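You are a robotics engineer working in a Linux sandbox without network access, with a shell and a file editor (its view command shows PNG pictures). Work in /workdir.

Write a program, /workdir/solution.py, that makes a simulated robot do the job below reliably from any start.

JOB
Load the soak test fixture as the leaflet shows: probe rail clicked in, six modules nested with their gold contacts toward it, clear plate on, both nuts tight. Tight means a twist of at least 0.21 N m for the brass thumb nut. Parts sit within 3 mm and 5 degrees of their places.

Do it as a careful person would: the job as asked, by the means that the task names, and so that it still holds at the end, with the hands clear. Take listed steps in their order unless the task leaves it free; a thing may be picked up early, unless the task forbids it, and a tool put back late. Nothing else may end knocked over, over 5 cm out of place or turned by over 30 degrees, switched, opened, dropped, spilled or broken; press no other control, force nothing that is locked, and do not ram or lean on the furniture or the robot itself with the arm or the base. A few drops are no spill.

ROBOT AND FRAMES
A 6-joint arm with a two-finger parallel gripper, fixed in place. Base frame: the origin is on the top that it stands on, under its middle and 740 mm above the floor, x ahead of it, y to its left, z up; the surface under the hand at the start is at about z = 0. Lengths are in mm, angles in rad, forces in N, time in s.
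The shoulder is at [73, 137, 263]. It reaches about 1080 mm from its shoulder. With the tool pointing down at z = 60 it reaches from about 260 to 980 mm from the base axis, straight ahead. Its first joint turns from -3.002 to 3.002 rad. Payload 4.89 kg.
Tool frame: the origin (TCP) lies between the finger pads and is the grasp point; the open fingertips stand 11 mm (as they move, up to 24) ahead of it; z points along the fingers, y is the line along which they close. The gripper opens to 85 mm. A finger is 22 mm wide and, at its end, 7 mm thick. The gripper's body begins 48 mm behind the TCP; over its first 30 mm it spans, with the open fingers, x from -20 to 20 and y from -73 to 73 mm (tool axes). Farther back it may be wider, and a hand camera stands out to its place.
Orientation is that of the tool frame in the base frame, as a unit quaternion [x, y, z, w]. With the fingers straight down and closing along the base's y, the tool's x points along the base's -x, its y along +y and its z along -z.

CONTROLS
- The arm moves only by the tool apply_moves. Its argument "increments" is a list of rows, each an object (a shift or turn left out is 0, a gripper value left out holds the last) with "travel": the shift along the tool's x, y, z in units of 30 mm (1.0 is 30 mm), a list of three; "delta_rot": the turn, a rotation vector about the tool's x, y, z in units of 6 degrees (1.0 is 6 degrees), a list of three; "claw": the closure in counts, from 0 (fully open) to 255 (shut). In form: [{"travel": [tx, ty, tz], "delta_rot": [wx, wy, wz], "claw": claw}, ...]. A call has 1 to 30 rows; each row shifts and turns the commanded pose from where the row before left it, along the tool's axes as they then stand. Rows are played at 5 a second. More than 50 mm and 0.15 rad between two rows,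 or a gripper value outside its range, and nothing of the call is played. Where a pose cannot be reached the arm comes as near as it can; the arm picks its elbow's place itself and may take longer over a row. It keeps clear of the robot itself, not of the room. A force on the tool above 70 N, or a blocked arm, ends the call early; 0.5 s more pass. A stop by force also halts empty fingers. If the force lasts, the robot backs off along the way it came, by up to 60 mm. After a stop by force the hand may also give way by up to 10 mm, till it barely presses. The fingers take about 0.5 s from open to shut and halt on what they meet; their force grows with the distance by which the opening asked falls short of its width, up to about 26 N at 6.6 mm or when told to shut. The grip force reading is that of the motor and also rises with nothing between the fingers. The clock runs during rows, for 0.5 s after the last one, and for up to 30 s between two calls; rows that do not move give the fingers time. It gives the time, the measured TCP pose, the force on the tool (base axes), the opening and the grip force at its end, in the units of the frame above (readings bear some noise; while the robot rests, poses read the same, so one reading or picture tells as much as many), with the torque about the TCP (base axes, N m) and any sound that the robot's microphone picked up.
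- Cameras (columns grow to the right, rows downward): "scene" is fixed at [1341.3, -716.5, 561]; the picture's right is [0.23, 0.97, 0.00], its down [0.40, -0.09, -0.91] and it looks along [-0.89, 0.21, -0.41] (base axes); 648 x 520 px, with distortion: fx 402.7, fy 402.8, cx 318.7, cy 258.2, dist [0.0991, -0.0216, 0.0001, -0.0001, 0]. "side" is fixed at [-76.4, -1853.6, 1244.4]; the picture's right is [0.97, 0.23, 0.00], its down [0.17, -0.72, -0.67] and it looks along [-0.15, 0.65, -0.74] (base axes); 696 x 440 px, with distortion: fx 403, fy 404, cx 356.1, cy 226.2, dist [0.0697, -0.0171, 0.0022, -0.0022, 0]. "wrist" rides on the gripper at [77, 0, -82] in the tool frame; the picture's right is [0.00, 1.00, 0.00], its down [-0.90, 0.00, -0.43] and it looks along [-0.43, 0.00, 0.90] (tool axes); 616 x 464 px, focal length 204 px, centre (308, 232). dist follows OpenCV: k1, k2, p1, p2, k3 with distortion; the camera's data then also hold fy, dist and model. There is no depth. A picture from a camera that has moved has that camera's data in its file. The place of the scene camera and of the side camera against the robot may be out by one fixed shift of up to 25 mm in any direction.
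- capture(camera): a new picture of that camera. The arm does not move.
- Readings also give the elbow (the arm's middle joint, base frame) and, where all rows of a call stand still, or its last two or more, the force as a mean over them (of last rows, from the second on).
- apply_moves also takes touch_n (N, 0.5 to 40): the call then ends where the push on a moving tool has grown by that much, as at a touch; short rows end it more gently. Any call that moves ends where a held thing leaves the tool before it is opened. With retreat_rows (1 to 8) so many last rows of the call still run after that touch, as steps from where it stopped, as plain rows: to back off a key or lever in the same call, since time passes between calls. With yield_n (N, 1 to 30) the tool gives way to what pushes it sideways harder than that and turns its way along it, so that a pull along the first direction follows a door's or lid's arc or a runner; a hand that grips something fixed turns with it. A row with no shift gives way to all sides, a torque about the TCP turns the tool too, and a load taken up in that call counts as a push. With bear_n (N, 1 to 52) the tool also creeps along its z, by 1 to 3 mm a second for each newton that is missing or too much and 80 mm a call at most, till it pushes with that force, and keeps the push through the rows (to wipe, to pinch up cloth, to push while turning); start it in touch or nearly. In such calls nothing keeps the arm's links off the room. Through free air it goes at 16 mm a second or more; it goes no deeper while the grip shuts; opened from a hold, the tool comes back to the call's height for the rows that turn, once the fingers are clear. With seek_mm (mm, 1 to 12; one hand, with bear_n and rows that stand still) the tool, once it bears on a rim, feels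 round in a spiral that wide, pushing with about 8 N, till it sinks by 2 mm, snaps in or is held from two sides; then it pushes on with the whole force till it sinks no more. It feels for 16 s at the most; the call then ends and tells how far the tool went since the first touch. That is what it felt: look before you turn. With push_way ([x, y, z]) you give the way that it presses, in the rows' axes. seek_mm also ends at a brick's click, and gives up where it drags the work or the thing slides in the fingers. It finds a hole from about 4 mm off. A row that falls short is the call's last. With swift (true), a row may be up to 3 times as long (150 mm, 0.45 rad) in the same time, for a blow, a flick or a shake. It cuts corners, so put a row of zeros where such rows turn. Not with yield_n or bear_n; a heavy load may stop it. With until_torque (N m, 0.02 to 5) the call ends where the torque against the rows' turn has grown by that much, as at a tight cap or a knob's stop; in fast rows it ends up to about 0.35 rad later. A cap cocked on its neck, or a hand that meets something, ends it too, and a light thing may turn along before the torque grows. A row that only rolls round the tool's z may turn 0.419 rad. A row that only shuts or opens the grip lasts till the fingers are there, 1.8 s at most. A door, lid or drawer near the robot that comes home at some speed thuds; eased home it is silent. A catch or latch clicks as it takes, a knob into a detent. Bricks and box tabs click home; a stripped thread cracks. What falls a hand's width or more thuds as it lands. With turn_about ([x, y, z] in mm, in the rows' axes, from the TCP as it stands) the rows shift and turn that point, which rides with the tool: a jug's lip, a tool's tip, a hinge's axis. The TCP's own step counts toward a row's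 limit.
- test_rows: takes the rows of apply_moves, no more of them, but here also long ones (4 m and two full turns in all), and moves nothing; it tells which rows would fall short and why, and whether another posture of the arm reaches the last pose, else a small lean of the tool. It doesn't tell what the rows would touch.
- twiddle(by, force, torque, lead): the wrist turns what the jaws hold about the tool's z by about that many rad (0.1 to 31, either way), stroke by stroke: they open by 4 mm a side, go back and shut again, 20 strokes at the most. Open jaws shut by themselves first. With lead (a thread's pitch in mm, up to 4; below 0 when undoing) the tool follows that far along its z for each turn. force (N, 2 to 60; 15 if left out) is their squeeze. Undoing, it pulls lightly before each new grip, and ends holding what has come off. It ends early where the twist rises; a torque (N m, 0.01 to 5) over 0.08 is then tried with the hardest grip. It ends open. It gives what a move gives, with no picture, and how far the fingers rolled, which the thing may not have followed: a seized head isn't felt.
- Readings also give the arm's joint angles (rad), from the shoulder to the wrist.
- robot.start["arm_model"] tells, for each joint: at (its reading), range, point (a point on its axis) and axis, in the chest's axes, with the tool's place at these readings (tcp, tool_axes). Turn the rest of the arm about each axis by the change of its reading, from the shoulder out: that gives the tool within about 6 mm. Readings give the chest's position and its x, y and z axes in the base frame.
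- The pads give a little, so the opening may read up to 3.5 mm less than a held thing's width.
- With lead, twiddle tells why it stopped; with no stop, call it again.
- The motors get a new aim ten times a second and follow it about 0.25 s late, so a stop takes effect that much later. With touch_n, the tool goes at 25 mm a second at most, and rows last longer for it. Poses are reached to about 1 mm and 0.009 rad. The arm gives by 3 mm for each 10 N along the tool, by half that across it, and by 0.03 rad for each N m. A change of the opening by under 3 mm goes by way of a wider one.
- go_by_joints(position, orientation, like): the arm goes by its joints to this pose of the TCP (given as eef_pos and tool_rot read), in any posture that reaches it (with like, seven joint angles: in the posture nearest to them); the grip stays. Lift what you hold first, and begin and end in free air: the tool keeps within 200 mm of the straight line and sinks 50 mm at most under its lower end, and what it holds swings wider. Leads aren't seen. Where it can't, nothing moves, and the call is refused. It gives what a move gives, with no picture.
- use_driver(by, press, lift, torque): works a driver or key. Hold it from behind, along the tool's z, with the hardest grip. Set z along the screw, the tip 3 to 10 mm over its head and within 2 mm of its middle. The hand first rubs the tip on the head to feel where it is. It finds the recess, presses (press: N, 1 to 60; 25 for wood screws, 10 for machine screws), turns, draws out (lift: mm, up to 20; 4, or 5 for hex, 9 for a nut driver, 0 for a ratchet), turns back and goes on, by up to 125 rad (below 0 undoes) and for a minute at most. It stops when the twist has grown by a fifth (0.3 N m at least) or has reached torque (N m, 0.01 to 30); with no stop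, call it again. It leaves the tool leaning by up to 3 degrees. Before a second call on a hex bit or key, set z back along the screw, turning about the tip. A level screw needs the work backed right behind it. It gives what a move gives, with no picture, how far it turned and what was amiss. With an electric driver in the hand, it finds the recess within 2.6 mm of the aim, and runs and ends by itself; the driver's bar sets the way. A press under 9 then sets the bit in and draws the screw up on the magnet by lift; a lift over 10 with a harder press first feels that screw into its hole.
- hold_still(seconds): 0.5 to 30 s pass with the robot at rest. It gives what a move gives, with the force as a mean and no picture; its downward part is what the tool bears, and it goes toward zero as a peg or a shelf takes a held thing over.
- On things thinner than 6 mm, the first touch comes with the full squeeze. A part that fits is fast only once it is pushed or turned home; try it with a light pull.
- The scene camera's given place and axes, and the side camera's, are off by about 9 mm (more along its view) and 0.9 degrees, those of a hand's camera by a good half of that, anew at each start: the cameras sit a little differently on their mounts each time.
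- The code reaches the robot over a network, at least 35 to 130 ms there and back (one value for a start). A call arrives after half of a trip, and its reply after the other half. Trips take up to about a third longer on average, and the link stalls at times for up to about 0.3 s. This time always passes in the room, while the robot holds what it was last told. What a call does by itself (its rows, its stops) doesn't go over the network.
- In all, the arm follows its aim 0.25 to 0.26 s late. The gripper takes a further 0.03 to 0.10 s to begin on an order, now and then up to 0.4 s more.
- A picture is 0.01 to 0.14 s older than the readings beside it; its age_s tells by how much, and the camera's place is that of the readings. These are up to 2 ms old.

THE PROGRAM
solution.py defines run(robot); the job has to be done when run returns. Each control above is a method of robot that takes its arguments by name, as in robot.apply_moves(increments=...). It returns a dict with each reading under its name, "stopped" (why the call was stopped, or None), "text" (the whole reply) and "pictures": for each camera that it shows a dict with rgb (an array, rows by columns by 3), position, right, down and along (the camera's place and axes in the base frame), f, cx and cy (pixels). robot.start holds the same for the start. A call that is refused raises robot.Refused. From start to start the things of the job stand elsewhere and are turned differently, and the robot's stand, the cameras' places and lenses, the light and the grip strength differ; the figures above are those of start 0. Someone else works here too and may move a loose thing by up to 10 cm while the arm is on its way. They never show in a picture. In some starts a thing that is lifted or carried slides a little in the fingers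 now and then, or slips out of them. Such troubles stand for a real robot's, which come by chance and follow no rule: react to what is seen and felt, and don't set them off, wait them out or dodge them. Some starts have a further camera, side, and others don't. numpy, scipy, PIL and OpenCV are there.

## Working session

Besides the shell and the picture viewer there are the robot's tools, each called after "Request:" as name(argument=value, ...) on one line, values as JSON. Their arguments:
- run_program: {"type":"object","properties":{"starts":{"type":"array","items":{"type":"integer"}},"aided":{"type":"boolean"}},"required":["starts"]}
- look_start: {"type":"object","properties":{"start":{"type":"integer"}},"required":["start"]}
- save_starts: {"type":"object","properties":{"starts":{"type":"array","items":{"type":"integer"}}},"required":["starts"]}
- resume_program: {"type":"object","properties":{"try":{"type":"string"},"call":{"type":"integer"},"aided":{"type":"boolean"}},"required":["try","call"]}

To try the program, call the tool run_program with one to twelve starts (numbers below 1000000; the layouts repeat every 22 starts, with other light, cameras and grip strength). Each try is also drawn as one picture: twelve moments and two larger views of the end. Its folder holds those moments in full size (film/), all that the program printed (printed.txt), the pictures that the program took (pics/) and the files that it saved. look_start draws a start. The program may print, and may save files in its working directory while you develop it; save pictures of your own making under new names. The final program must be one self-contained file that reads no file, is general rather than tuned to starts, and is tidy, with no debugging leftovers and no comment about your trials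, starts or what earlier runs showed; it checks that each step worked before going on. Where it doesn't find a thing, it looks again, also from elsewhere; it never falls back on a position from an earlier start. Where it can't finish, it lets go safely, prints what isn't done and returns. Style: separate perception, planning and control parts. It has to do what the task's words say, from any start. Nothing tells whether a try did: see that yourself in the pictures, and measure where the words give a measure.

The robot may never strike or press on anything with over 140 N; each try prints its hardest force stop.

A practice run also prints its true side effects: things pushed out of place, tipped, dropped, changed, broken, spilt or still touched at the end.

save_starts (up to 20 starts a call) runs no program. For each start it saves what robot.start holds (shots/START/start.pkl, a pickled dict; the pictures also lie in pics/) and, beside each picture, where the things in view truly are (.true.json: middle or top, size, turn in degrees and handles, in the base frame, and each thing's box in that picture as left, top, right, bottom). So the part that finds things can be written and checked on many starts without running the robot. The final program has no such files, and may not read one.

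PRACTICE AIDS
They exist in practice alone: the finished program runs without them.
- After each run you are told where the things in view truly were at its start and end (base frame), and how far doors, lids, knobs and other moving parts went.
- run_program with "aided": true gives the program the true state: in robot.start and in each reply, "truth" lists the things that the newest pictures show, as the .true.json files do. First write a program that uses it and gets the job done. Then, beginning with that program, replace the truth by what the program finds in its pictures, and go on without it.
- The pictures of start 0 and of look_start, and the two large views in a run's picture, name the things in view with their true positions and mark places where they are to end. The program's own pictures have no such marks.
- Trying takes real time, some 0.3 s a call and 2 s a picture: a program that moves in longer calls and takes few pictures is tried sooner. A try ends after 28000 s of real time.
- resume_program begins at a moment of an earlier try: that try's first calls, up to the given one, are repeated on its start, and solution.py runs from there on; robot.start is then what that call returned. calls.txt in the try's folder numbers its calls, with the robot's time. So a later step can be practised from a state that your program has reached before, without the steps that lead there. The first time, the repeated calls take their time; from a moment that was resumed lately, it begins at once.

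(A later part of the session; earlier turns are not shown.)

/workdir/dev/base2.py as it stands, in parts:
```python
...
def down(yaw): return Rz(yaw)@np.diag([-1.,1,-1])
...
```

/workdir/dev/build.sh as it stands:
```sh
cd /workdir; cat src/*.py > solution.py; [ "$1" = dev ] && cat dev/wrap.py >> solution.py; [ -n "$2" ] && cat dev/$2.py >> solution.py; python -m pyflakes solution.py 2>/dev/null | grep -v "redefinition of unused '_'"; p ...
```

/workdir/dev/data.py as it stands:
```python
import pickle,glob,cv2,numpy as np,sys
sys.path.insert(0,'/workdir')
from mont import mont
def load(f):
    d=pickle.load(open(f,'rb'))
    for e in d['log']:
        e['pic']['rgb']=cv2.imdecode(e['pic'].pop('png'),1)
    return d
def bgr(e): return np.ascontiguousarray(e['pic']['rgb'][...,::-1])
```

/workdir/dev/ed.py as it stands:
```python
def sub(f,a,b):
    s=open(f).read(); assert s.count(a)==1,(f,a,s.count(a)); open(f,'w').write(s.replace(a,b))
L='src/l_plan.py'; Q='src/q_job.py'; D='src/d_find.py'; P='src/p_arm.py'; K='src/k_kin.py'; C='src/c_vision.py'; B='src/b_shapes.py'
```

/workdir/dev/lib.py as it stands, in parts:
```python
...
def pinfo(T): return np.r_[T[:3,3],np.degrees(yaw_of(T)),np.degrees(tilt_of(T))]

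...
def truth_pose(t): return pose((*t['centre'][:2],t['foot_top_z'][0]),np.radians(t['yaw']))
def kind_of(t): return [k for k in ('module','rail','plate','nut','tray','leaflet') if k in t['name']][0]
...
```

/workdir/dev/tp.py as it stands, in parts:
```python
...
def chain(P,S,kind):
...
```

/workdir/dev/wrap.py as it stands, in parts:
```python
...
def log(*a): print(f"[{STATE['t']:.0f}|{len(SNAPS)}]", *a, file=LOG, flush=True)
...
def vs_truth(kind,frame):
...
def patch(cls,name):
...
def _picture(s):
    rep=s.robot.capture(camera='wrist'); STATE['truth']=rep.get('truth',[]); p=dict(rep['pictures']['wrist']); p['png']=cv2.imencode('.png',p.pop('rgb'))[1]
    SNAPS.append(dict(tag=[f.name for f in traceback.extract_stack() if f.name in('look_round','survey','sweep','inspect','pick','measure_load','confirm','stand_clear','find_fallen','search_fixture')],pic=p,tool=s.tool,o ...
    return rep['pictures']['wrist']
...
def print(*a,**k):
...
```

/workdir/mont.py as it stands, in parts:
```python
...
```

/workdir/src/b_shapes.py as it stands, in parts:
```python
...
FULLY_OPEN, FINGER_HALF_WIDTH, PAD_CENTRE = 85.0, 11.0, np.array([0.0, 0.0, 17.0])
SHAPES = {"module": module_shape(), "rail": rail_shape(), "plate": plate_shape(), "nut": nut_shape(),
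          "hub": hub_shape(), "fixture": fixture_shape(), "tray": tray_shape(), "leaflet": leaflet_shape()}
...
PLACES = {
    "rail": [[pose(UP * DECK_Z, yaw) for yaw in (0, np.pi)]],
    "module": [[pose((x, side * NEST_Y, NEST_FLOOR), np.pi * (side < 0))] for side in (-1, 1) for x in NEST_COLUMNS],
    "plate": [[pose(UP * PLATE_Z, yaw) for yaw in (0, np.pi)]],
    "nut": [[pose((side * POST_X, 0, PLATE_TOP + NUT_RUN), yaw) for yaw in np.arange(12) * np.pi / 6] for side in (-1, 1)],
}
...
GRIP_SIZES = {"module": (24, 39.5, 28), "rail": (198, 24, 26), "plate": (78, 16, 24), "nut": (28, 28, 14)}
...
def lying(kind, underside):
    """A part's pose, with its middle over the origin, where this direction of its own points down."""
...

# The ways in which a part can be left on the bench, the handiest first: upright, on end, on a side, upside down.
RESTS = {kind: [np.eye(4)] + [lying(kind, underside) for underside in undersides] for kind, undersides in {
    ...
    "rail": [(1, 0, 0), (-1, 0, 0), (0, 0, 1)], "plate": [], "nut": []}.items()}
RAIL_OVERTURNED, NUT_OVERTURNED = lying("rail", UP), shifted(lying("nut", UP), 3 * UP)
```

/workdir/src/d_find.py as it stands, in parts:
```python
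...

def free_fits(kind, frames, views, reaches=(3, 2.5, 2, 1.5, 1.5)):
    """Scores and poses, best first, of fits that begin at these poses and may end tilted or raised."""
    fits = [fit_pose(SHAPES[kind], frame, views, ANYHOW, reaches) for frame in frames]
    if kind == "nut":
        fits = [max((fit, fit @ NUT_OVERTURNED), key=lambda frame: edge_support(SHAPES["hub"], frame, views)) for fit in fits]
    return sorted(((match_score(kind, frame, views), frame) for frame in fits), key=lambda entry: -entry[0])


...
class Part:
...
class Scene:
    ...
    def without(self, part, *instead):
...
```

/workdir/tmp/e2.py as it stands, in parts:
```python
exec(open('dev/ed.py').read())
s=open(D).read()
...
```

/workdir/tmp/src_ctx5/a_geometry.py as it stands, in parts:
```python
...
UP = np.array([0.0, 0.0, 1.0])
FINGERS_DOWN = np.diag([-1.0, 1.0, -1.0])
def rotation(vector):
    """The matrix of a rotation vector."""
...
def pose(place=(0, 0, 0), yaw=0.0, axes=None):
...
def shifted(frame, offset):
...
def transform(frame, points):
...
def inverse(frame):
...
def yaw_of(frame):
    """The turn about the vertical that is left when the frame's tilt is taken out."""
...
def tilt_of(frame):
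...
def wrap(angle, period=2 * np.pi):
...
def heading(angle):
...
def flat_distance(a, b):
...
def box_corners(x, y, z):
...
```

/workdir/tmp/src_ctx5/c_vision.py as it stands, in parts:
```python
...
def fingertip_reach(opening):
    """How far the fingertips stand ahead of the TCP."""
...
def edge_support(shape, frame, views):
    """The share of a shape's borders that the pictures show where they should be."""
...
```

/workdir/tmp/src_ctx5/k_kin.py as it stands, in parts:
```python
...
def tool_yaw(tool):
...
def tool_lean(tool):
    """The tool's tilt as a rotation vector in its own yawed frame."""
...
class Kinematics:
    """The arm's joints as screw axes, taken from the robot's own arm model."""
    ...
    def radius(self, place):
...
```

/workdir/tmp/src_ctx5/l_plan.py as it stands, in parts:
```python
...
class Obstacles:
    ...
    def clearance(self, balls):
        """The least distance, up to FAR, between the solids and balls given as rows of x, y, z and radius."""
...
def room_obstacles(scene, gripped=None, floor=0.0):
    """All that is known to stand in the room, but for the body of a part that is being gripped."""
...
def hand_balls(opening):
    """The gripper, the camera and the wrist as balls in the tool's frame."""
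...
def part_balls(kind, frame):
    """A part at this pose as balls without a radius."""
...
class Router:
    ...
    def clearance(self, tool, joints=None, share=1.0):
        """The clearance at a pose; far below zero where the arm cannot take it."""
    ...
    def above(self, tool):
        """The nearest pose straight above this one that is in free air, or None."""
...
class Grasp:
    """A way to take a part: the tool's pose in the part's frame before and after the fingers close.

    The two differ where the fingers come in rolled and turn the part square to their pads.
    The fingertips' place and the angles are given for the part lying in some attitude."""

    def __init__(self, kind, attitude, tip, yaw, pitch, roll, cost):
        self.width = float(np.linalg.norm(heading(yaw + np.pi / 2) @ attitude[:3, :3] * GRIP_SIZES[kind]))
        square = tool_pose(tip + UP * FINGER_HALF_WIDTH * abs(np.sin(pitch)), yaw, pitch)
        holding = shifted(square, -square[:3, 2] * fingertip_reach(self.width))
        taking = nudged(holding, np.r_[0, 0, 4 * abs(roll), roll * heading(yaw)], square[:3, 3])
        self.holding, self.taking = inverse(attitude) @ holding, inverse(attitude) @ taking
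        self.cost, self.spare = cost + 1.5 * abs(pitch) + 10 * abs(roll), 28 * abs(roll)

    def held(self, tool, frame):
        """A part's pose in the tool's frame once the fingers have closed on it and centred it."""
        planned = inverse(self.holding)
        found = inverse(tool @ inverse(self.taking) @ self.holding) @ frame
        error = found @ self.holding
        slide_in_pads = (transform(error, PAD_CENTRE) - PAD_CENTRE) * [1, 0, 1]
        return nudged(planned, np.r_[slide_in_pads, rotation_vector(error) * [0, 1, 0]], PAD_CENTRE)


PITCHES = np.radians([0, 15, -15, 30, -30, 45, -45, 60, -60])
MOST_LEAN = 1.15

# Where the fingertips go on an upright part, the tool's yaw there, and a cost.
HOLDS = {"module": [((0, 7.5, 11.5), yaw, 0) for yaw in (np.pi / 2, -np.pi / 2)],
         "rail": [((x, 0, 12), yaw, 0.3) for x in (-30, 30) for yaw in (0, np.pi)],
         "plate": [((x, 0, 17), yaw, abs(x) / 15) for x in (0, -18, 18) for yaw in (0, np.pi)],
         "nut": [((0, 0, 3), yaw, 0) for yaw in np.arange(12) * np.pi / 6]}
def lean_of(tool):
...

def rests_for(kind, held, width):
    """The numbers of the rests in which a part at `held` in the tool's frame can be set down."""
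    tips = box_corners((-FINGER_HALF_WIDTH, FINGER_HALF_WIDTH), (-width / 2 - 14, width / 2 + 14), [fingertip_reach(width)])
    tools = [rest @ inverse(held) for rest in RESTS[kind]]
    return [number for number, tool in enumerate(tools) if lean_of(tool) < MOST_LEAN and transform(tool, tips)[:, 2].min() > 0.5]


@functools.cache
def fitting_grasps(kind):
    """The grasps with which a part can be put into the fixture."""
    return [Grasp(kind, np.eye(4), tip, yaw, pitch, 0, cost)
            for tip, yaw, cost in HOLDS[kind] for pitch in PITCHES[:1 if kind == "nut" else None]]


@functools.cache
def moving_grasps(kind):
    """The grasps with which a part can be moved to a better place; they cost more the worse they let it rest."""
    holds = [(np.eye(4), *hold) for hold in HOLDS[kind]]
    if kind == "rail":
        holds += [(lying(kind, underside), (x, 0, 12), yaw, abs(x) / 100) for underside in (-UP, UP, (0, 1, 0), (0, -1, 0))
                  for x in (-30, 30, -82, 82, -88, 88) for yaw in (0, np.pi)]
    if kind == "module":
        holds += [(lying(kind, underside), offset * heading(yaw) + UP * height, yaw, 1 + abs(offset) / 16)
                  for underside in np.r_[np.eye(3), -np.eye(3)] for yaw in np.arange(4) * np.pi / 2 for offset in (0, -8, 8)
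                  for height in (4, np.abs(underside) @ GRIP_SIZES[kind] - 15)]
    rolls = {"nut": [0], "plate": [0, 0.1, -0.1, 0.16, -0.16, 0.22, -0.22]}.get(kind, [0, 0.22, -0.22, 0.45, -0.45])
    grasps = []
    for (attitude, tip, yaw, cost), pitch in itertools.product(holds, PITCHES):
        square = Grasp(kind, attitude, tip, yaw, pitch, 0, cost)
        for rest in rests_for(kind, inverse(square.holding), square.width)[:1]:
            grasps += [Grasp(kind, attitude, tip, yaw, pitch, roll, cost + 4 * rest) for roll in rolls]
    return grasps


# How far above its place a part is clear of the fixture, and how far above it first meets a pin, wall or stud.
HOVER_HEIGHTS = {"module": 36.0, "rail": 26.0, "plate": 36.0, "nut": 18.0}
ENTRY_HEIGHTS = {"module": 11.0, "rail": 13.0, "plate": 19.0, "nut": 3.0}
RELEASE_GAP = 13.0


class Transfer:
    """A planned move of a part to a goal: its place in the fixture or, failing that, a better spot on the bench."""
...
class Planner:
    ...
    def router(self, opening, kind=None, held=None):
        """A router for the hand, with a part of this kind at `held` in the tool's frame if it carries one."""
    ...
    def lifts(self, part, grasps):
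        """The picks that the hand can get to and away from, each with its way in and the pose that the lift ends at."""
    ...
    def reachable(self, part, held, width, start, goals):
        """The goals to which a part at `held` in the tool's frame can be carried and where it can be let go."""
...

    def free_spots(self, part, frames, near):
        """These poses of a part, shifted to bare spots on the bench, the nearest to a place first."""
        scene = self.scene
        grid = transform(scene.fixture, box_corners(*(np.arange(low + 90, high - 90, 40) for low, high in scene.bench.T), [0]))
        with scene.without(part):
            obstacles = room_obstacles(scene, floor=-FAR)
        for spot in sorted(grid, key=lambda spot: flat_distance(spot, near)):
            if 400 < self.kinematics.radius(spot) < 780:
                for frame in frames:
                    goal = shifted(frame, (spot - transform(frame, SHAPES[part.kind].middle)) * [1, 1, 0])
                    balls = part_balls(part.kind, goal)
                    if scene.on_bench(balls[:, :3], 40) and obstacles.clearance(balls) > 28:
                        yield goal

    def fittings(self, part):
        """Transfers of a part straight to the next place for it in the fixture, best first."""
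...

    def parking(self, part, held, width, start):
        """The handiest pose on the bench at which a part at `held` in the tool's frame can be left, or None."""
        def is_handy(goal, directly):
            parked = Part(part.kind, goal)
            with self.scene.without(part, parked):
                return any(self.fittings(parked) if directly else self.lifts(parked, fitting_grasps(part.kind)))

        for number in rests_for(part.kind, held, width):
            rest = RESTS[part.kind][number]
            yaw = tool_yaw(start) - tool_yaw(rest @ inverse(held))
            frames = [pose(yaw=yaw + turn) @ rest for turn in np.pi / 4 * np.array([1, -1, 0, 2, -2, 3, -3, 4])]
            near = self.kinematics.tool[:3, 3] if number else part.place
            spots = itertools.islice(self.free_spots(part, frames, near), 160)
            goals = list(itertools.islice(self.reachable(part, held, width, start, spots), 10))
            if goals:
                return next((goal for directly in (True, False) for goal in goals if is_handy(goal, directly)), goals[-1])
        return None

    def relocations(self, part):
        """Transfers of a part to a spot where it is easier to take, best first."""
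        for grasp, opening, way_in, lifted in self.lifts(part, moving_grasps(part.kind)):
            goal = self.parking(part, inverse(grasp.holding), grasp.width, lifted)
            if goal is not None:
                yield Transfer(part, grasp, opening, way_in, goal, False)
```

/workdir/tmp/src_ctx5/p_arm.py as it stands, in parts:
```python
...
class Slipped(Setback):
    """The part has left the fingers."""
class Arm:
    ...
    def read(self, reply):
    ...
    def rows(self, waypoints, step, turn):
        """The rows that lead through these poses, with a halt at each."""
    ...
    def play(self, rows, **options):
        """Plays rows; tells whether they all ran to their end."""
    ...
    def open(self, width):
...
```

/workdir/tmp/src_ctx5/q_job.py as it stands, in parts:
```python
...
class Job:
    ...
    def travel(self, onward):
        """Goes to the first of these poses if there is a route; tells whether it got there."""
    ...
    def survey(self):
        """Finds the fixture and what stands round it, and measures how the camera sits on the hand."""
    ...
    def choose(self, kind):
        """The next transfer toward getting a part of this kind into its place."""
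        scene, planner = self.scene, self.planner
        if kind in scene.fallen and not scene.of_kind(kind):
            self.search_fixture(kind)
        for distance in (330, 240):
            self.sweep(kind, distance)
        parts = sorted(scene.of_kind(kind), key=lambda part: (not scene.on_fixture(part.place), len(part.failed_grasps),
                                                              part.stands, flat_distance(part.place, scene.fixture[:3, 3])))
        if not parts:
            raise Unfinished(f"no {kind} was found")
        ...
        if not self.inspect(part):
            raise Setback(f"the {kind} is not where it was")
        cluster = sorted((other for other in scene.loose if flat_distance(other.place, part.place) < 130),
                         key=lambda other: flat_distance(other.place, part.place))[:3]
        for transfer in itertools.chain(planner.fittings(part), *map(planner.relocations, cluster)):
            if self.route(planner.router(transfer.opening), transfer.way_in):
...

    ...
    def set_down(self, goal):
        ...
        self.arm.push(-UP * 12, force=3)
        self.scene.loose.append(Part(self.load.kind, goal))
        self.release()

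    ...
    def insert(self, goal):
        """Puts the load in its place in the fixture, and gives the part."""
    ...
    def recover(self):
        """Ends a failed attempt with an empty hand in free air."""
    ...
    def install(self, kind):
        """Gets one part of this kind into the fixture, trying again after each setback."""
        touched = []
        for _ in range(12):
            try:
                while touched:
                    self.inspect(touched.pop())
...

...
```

```bash
cd /workdir; export OMP_NUM_THREADS=1 OPENBLAS_NUM_THREADS=1; cat > tmp/e3.py <<'E'
exec(open('dev/ed.py').read())
s=open(B).read()
a=s.index('# The ways in which a part can be left'); b=s.index('RAIL_OVERTURNED, NUT')
s=s[:a]+'''def rests(kind, *ranks):
    return [(rank, lying(kind, underside)) for rank, undersides in enumerate(ranks) for underside in undersides]


# The ways in which a part can be left on the bench, ranked from the handiest: upright; askew, so that it
# rocks upright; on an end or a side; upside down.
ROUND = [heading(yaw) for yaw in np.arange(12) * np.pi / 6]
RESTS = {"module": rests("module", [-UP], [(0, 0.6, -1), (0, -0.6, -1), (0.4, 0, -1), (-0.4, 0, -1)],
                         [(0, 1, 0), (1, 0.15, 0), (-1, 0.15, 0)], [UP]),
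         "rail": rests("rail", [-UP], [], [(1, 0, 0), (-1, 0, 0)], [UP]),
         "plate": rests("plate", [-UP]),
         "nut": rests("nut", [-UP], [0.5 * way - UP for way in ROUND], ROUND)}
'''+s[b:]
open(B,'w').write(s)

sub(L,'''        self.cost, self.spare = cost + 1.5 * abs(pitch) + 10 * abs(roll), 28 * abs(roll)
''','''        self.cost, self.spare, self.rank = cost + 1.5 * abs(pitch) + 10 * abs(roll) + RANK_COSTS[rank], 28 * abs(roll), rank
''')
sub(L,'''    The fingertips' place and the angles are given for the part lying in some attitude."""

    def __init__(self, kind, attitude, tip, yaw, pitch, roll, cost):
        self.width = float(np.linalg.norm(heading(yaw + np.pi / 2) @ attitude[:3, :3] * GRIP_SIZES[kind]))
''','''    The fingertips' place and the angles are given for the part lying in some attitude.
    The rank is that of the handiest rest in which the grasp can leave the part."""

    def __init__(self, kind, attitude, tip, yaw, cost, pitch, roll=0.0, rank=0):
        self.width = float(np.linalg.norm(heading(yaw + np.pi / 2) @ attitude[:3, :3] * GRIP_SIZES[kind]))
        if kind == "nut":
            tip = tip - heading(yaw) * FINGER_HALF_WIDTH * np.cos(pitch) * np.sign(pitch)
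''')
sub(L,'''MOST_LEAN = 1.15
''','''MOST_LEAN, RANK_COSTS = 1.15, (0, 1, 5, 9)
''')
s=open(L).read()
a=s.index('def rests_for('); b=s.index('# How far above its place')
s=s[:a]+'''def rests_for(kind, held, width):
    """The ranks and poses of the rests in which a part at `held` in the tool's frame can be set down."""
    balls, to_tool = np.r_[hand_balls(width), hand_balls(width + RELEASE_GAP)], inverse(held)
    return [(rank, rest) for rank, rest in RESTS[kind] if lean_of(rest @ to_tool) < MOST_LEAN
            and np.min(transform(rest @ to_tool, balls[:, :3])[:, 2] - balls[:, 3]) > 1]


@functools.cache
def fitting_grasps(kind):
    """The grasps with which a part can be put into the fixture."""
    return [Grasp(kind, np.eye(4), *hold, pitch) for hold in HOLDS[kind] for pitch in PITCHES[:1 if kind == "nut" else None]]


@functools.cache
def moving_grasps(kind):
    """The grasps with which a part can be moved to a better place or into a handier attitude."""
    holds = [(np.eye(4), *hold) for hold in HOLDS[kind]]
    if kind == "nut":
        holds += [(lying(kind, UP), *hold) for hold in HOLDS[kind]]
    if kind == "rail":
        holds += [(lying(kind, underside), (x, 0, 12), yaw, abs(x) / 100) for underside in (-UP, UP, (0, 1, 0), (0, -1, 0))
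                  for x in (-30, 30, -82, 82, -88, 88) for yaw in (0, np.pi)]
    if kind == "module":
        holds += [(lying(kind, underside), offset * heading(yaw) + UP * height, yaw, 1 + abs(offset) / 16)
                  for underside in np.r_[np.eye(3), -np.eye(3)] for yaw in np.arange(4) * np.pi / 2 for offset in (0, -8, 8)
                  for height in (4, np.abs(underside) @ GRIP_SIZES[kind] - 15)]
    rolls = {"nut": [0], "plate": [0, 0.1, -0.1, 0.16, -0.16, 0.22, -0.22]}.get(kind, [0, 0.22, -0.22, 0.45, -0.45])
    grasps = []
    for hold, pitch in itertools.product(holds, PITCHES):
        square = Grasp(kind, *hold, pitch)
        for rank, _ in rests_for(kind, inverse(square.holding), square.width)[:1]:
            grasps += [Grasp(kind, *hold, pitch, roll, rank) for roll in rolls]
    return grasps


def left_at(kind, goal):
    """A part as it lies once it has been let go at this pose on the bench."""
    part = Part(kind, goal)
    return part if tilt_of(goal) > 1 else Part(kind, pose(part.place * [1, 1, 0], yaw_of(goal)))


'''+s[b:]
a=s.index('        def is_handy(goal, directly):'); b=s.index('    def relocations(')
s=s[:a]+'''        def is_handy(goal, rank, directly):
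            parked = left_at(part.kind, goal)
            onward = fitting_grasps(part.kind) if rank < 2 else [it for it in moving_grasps(part.kind) if it.rank < rank]
            with self.scene.without(part, parked):
                return any(self.fittings(parked) if directly else self.lifts(parked, onward))

        for rank, rest in rests_for(part.kind, held, width):
            yaw = tool_yaw(start) - tool_yaw(rest @ inverse(held))
            frames = [pose(yaw=yaw + turn) @ rest for turn in np.pi / 4 * np.array([1, -1, 0, 2, -2, 3, -3, 4])]
            near = part.place if rank < 2 else self.kinematics.tool[:3, 3]
            spots = itertools.islice(self.free_spots(part, frames, near), 160)
            goals = list(itertools.islice(self.reachable(part, held, width, start, spots), 10))
            if goals:
                return next((goal for directly in (True, False) for goal in goals if is_handy(goal, rank, directly)), goals[-1])
        return None

'''+s[b:]
open(L,'w').write(s)
sub(Q,'self.scene.loose.append(Part(self.load.kind, goal))','self.scene.loose.append(left_at(self.load.kind, goal))')
sub(Q,'for _ in range(12):\n            try:\n                while touched','for _ in range(24):\n            try:\n                while touched')
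E
python tmp/e3.py; cat > tmp/g1.py <<'E'
import sys; sys.path.insert(0,'/workdir/dev')
from lib import *
print([ (r,pinfo(f)) for r,f in RESTS['module']][:2])
for k in PLACES:
    t=time.time(); G=moving_grasps(k); print(k,len(G),np.bincount([g.rank for g in G]),time.time()-t)
for p in (0.785,-0.785):
    g=Grasp('nut',np.eye(4),(0,0,3),0,0,p); print(transform(g.holding,box_corners((-11,11),[0],[fingertip_reach(28)])))
E
python tmp/g1.py; cat dev/tp.py | head -60
```

```text
[(0, array([0. , 0.1, 0. , 0. , 0. ])), (1, array([ 0.  , -7.12, 10.19,  0.  , 30.96]))]
rail 1940 [ 640    0 1100  200] 0.4894073009490967
module 5645 [1440  940 2345  920] 1.4902195930480957
plate 336 [336] 0.0668792724609375
nut 132 [96 12 24] 0.18577885627746582
[[  0.     0.     3.  ]
 [-15.56   0.    18.55]]
[[15.56  0.   18.55]
 [-0.    0.    3.  ]]
from lib import *
import pickle
# offline planner test from truth
def chain(P,S,kind):
    out=[]
    for k in range(5):
        t0=time.time(); parts=sorted(S.of_kind(kind),key=lambda p:(p.stands,flat_distance(p.place,S.fixture[:3,3])))
        if not parts: return ['none']
        part=next((p for p in parts[:-1] if not p.stands or any(P.fittings(p))),parts[-1])
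        cluster=sorted((o for o in S.loose if flat_distance(o.place,part.place)<130),key=lambda o:flat_distance(o.place,part.place))[:3]
        T=next(itertools.chain(P.fittings(part),*map(P.relocations,cluster)),None)
        if T is None: S.loose.remove(part); return out+[f'FAIL {kind}{part.place.round()}']
        g=T.grasp; part=T.part; dt=time.time()-t0
        out.append(f"{part.kind[0]}{np.degrees(lean_of(part.frame@g.taking)):.0f}"+('' if T.final else f"w{g.width:.0f}>{np.degrees(tilt_of(T.goal)):.0f}")+(f'({dt:.0f}s)' if dt>5 else ''))
        part.frame=T.goal
        if T.final: S.loose.remove(part); S.fitted.append(part); return out
    return out+['LOOP']
if __name__=='__main__':
  for f in sorted(glob.glob('/workdir/runs/01[45]_start*/data.pkl'))[int(sys.argv[1])::2]:
    st=int(f.split('/')[-2].split('start')[1]); d,S=pickle.load(open(f'/workdir/tmp/scene{st}.pkl','rb'))
    P=Planner(Kinematics(d['start']),S)
    S.fallen=set(); S.loose=[Part(kind_of(u),truth_pose(u)) for u in d['truth'] if kind_of(u) in PLACES]
    S.tray=([truth_pose(u) for u in d['truth'] if kind_of(u)=='tray']+[None])[0]
    print(st,st%22,*[w for kind,pl in PLACES.items() for _ in pl for w in chain(P,S,kind)],flush=True)
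```

```bash
cd /workdir; export OMP_NUM_THREADS=1 OPENBLAS_NUM_THREADS=1; sed -i 's/        part.frame=T.goal$/        part.frame=T.goal if T.final else left_at(part.kind,T.goal).frame/' dev/tp.py; cat > dev/tr.py <<'E'
from tp import *
rng=np.random.default_rng(int(sys.argv[1]))
cases=[('module',u) for u in [(1,.15,0),(-1,.15,0),(0,1,0),(0,-.86,.52),(0,0,1)]]+[('nut',UP),('nut',(.3,.9,0)),('rail',(0,1,.17)),('rail',UP)]
for f in sorted(glob.glob('/workdir/runs/01[45]_start*/data.pkl'))[int(sys.argv[1])::int(sys.argv[2])]:
    st=int(f.split('/')[-2].split('start')[1]); d,S=pickle.load(open(f'/workdir/tmp/scene{st}.pkl','rb'))
    P=Planner(Kinematics(d['start']),S); S.fallen=set()
    S.tray=([truth_pose(u) for u in d['truth'] if kind_of(u)=='tray']+[None])[0]; out=[]
    for kind,u in cases:
        S.loose=[Part(kind_of(u),truth_pose(u)) for u in d['truth'] if kind_of(u) in PLACES and kind_of(u)!=kind]; S.fitted=[]
        O=room_obstacles(S,floor=-40)
        while 1:
            fr=pose(transform(S.fixture,(rng.uniform(-300,300),rng.uniform(-180,200),0)),rng.uniform(0,6.3))@lying(kind,u)
            if O.clearance(part_balls(kind,fr))>3: break
        if kind=='rail' and u is UP: pass
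        S.loose.append(Part(kind,fr)); t=time.time()
        out.append(','.join(chain(P,S,kind)))
    print(st,' | '.join(out),flush=True)
E
cd dev; (timeout 560 python tr.py 0 4 > ../tmp/o0 2>&1 &); timeout 560 python tr.py 1 4 > ../tmp/o1 2>&1; sleep 5; cat ../tmp/o0 ../tmp/o1
```

```text
29 m31w40>22,m0 | m31w40>0,m0 | m60 | m31w24>31,m0 | m45w24>90,m60 | n60w28>90,n30w28>0,n0 | FAIL nut[428. 223.  14.] | r31w26>90,r45 | r30w24>90,r60
24 m46w40>0,m0 | m31w40>0,m0 | m60 | m31w28>31,m0 | m45w40>90,m31w40>0,m0 | n60w28>90,n30w28>27,n0 | m0w24>0,m0w24>0,m0w24>0,m0w24>0,m0w24>0,LOOP | r31w26>90,r45 | r30w24>90,r45
28 m31w40>0,m0 | m31w40>0,m0 | m60 | m31w24>31,m0 | m30w40>90,m31w40>0,m0 | n60w28>90,n30w28>0,n0 | FAIL nut[289. -89.  14.] | r31w26>90,r30 | r30w24>90,r45
33 m31w40>0,m0 | m17w40>22,m0 | m0w28>31(10s),m0 | m31w28>31,m0 | m30w40>90,m31w40>0,m0 | n60w28>90,n30w28>0,n0 | FAIL nut[294. -95.  14.] | r31w26>90,r45 | r30w24>90,r45
41 m31w40>0,m0 | m31w40>0,m0 | m0w28>31,m0 | m31w24>31,m0 | m30w40>90,m51w28>31,m0 | n60w28>90,n30w28>0,n0 | r30w24>0,FAIL nut[250. -41.  14.] | r31w26>90,r45 | r30w24>90,r45
25 m51w28>31(14s),m0 | m44w40>0,m0 | m15w28>31,m0 | m31w28>31,m0 | m30w40>90,m31w40>0,m0 | n60w28>90,n30w28>0,n0 | FAIL nut[ 298. -310.   14.] | r31w26>90,r45 | r30w24>90,r45
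30 m31w40>0,m0 | m31w40>0,m0 | m60 | m31w24>31(7s),m0 | m30w40>90,m31w40>0,m0 | n60w28>90,n30w28>0,n0 | m0w24>0,m0w24>0,m0w24>0,m0w24>0,m0w24>0,LOOP | r31w26>90,r45 | r30w24>90,r45
34 m31w40>0,m0 | m31w40>22,m0 | m0w28>31,m0 | m31w24>31(7s),m0 | m30w40>90,m31w40>0(15s),m0 | n60w28>90,n30w28>27,n0 | FAIL nut[ 301. -322.   14.] | r31w26>90(5s),r45 | r30w24>90,r45
```

```bash
cd /workdir; export OMP_NUM_THREADS=1 OPENBLAS_NUM_THREADS=1; cat > tmp/e4.py <<'E'
exec(open('dev/ed.py').read())
sub(D,'''    if kind == "nut":
        fits = [max((fit, fit @ NUT_OVERTURNED), key=lambda frame: edge_support(SHAPES["hub"], frame, views)) for fit in fits]
    return sorted''','''    if kind == "nut":
        fits = [right_way_round(frame, views) for frame in fits]
    return sorted''')
sub(D,'''def free_fits(''','''def right_way_round(nut, views):
    """A nut's pose with the hub on the side where the pictures show it, and with its y axis level."""
    nut = max((nut, nut @ NUT_OVERTURNED), key=lambda frame: edge_support(SHAPES["hub"], frame, views))
    return nut @ pose(yaw=np.arctan2(nut[2, 1], nut[2, 0]))


def free_fits(''')
sub(L,'''        holds += [(lying(kind, UP), *hold) for hold in HOLDS[kind]]
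''','''        holds += [(lying(kind, underside), tip + offset * heading(yaw), yaw, abs(offset) / 4)
                  for underside, offset in ((UP, 0), (-UP, -4), (-UP, 4)) for tip, yaw, _ in HOLDS[kind]]
''')
sub(L,'''    def free_spots(self, part, frames, near):
        """These poses of a part, shifted to bare spots on the bench, the nearest to a place first."""''','''    def free_spots(self, part, frames, near, shunned):
        """These poses of a part, shifted to bare spots on the bench away from some places, the nearest to another first."""''')
sub(L,'''            if 400 < self.kinematics.radius(spot) < 780:''','''            if 400 < self.kinematics.radius(spot) < 780 and all(flat_distance(spot, place) > 1.5 * NEIGHBOURHOOD for place in shunned):''')
sub(L,'''    def parking(self, part, held, width, start):''','''    def parking(self, part, held, width, start, shunned=()):''')
sub(L,'''self.free_spots(part, frames, near), 160)''','''self.free_spots(part, frames, near, shunned), 160)''')
sub(L,'''    def relocations(self, part):''','''    def relocations(self, part, shunned=()):''')
sub(L,'''            goal = self.parking(part, inverse(grasp.holding), grasp.width, lifted)
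            if goal is not None:
                yield Transfer(part, grasp, opening, way_in, goal, False)''','''            goal = self.parking(part, inverse(grasp.holding), grasp.width, lifted, shunned)
            if goal is not None:
                yield Transfer(part, grasp, opening, way_in, goal, False)

    def transfers(self, part):
        """All that brings a part nearer to its place: fitting it, else moving it, else moving what is in its way."""
        yield from self.fittings(part)
        yield from self.relocations(part)
        for other in sorted(self.scene.loose, key=lambda other: flat_distance(other.place, part.place))[1:3]:
            if flat_distance(other.place, part.place) < NEIGHBOURHOOD:
                yield from self.relocations(other, [part.place])''')
sub(L,'''RELEASE_GAP = 13.0''','''RELEASE_GAP, NEIGHBOURHOOD = 13.0, 130.0''')
sub(Q,'''        cluster = sorted((other for other in scene.loose if flat_distance(other.place, part.place) < 130),
                         key=lambda other: flat_distance(other.place, part.place))[:3]
        for transfer in itertools.chain(planner.fittings(part), *map(planner.relocations, cluster)):''','''        for transfer in planner.transfers(part):''')
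sub('dev/tp.py','''        cluster=sorted((o for o in S.loose if flat_distance(o.place,part.place)<130),key=lambda o:flat_distance(o.place,part.place))[:3]
        T=next(itertools.chain(P.fittings(part),*map(P.relocations,cluster)),None)''','''        T=next(P.transfers(part),None)''')
sub('dev/tr.py',"('nut',(.3,.9,0))","('nut',(-1,0,0))")
sub('dev/tr.py',"cases=[('module',u) for u in [(1,.15,0),(-1,.15,0),(0,1,0),(0,-.86,.52),(0,0,1)]]+","cases=[('module',u) for u in [(0,-.86,.52)]]+")
sub('dev/tr.py',",('rail',(0,1,.17)),('rail',UP)]","]")
E
python tmp/e4.py; cd dev; (timeout 560 python tr.py 0 2 > ../tmp/o0 2>&1 &); timeout 560 python tr.py 1 2 > ../tmp/o1 2>&1; sleep 5; cat ../tmp/o0 ../tmp/o1
```

```text
29 m31w28>31,m0 | n60w28>90,n30w28>0,n0 | n30w28>0,n0
22 m31w28>31,m0 | m15w24>0,FAIL nut[ 607. -139.    7.] | n30w28>0,n0
24 m42w28>31,m0 | n60w28>90,n30w28>27,n0 | n30w28>90,n30w28>0,n0
26 m31w28>31,m0 | n60w28>90,n30w28>27,n0 | n30w28>90,n30w28>27,n0
28 m31w28>31,m0 | n60w28>90,n30w28>0,n0 | n30w28>0,n0
31 m31w28>31,m0 | n60w28>90,n30w28>0,n0 | n30w28>0,n0
33 m31w24>31,m0 | n60w28>90,n30w28>0,n0 | m0w40>0,n30w28>90,n30w28>0,n0
41 m31w28>31,m0 | n60w28>90,n30w28>0(7s),n0 | n30w28>90,n30w28>0,n0
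23 m31w24>31,m0 | n60w28>90,n45w28>0,n0 | n30w28>90,n30w28>0,n0
25 m31w28>31,m0 | n60w28>90,n30w28>0,n0 | n30w28>0,n0
27 m34w28>31,m0 | n60w28>90,n30w28>27,n0 | n30w28>0,n0
30 m31w28>31,m0 | n60w28>90,n45w28>0,n0 | p15w16>0,n45w28>0,n0
32 m31w28>31,m0 | n60w28>90,n30w28>0(24s),n0 | n30w28>0,n0
34 m31w28>31,m0 | n60w28>90,n30w28>27,n0 | n30w28>90,n30w28>27,n0
```

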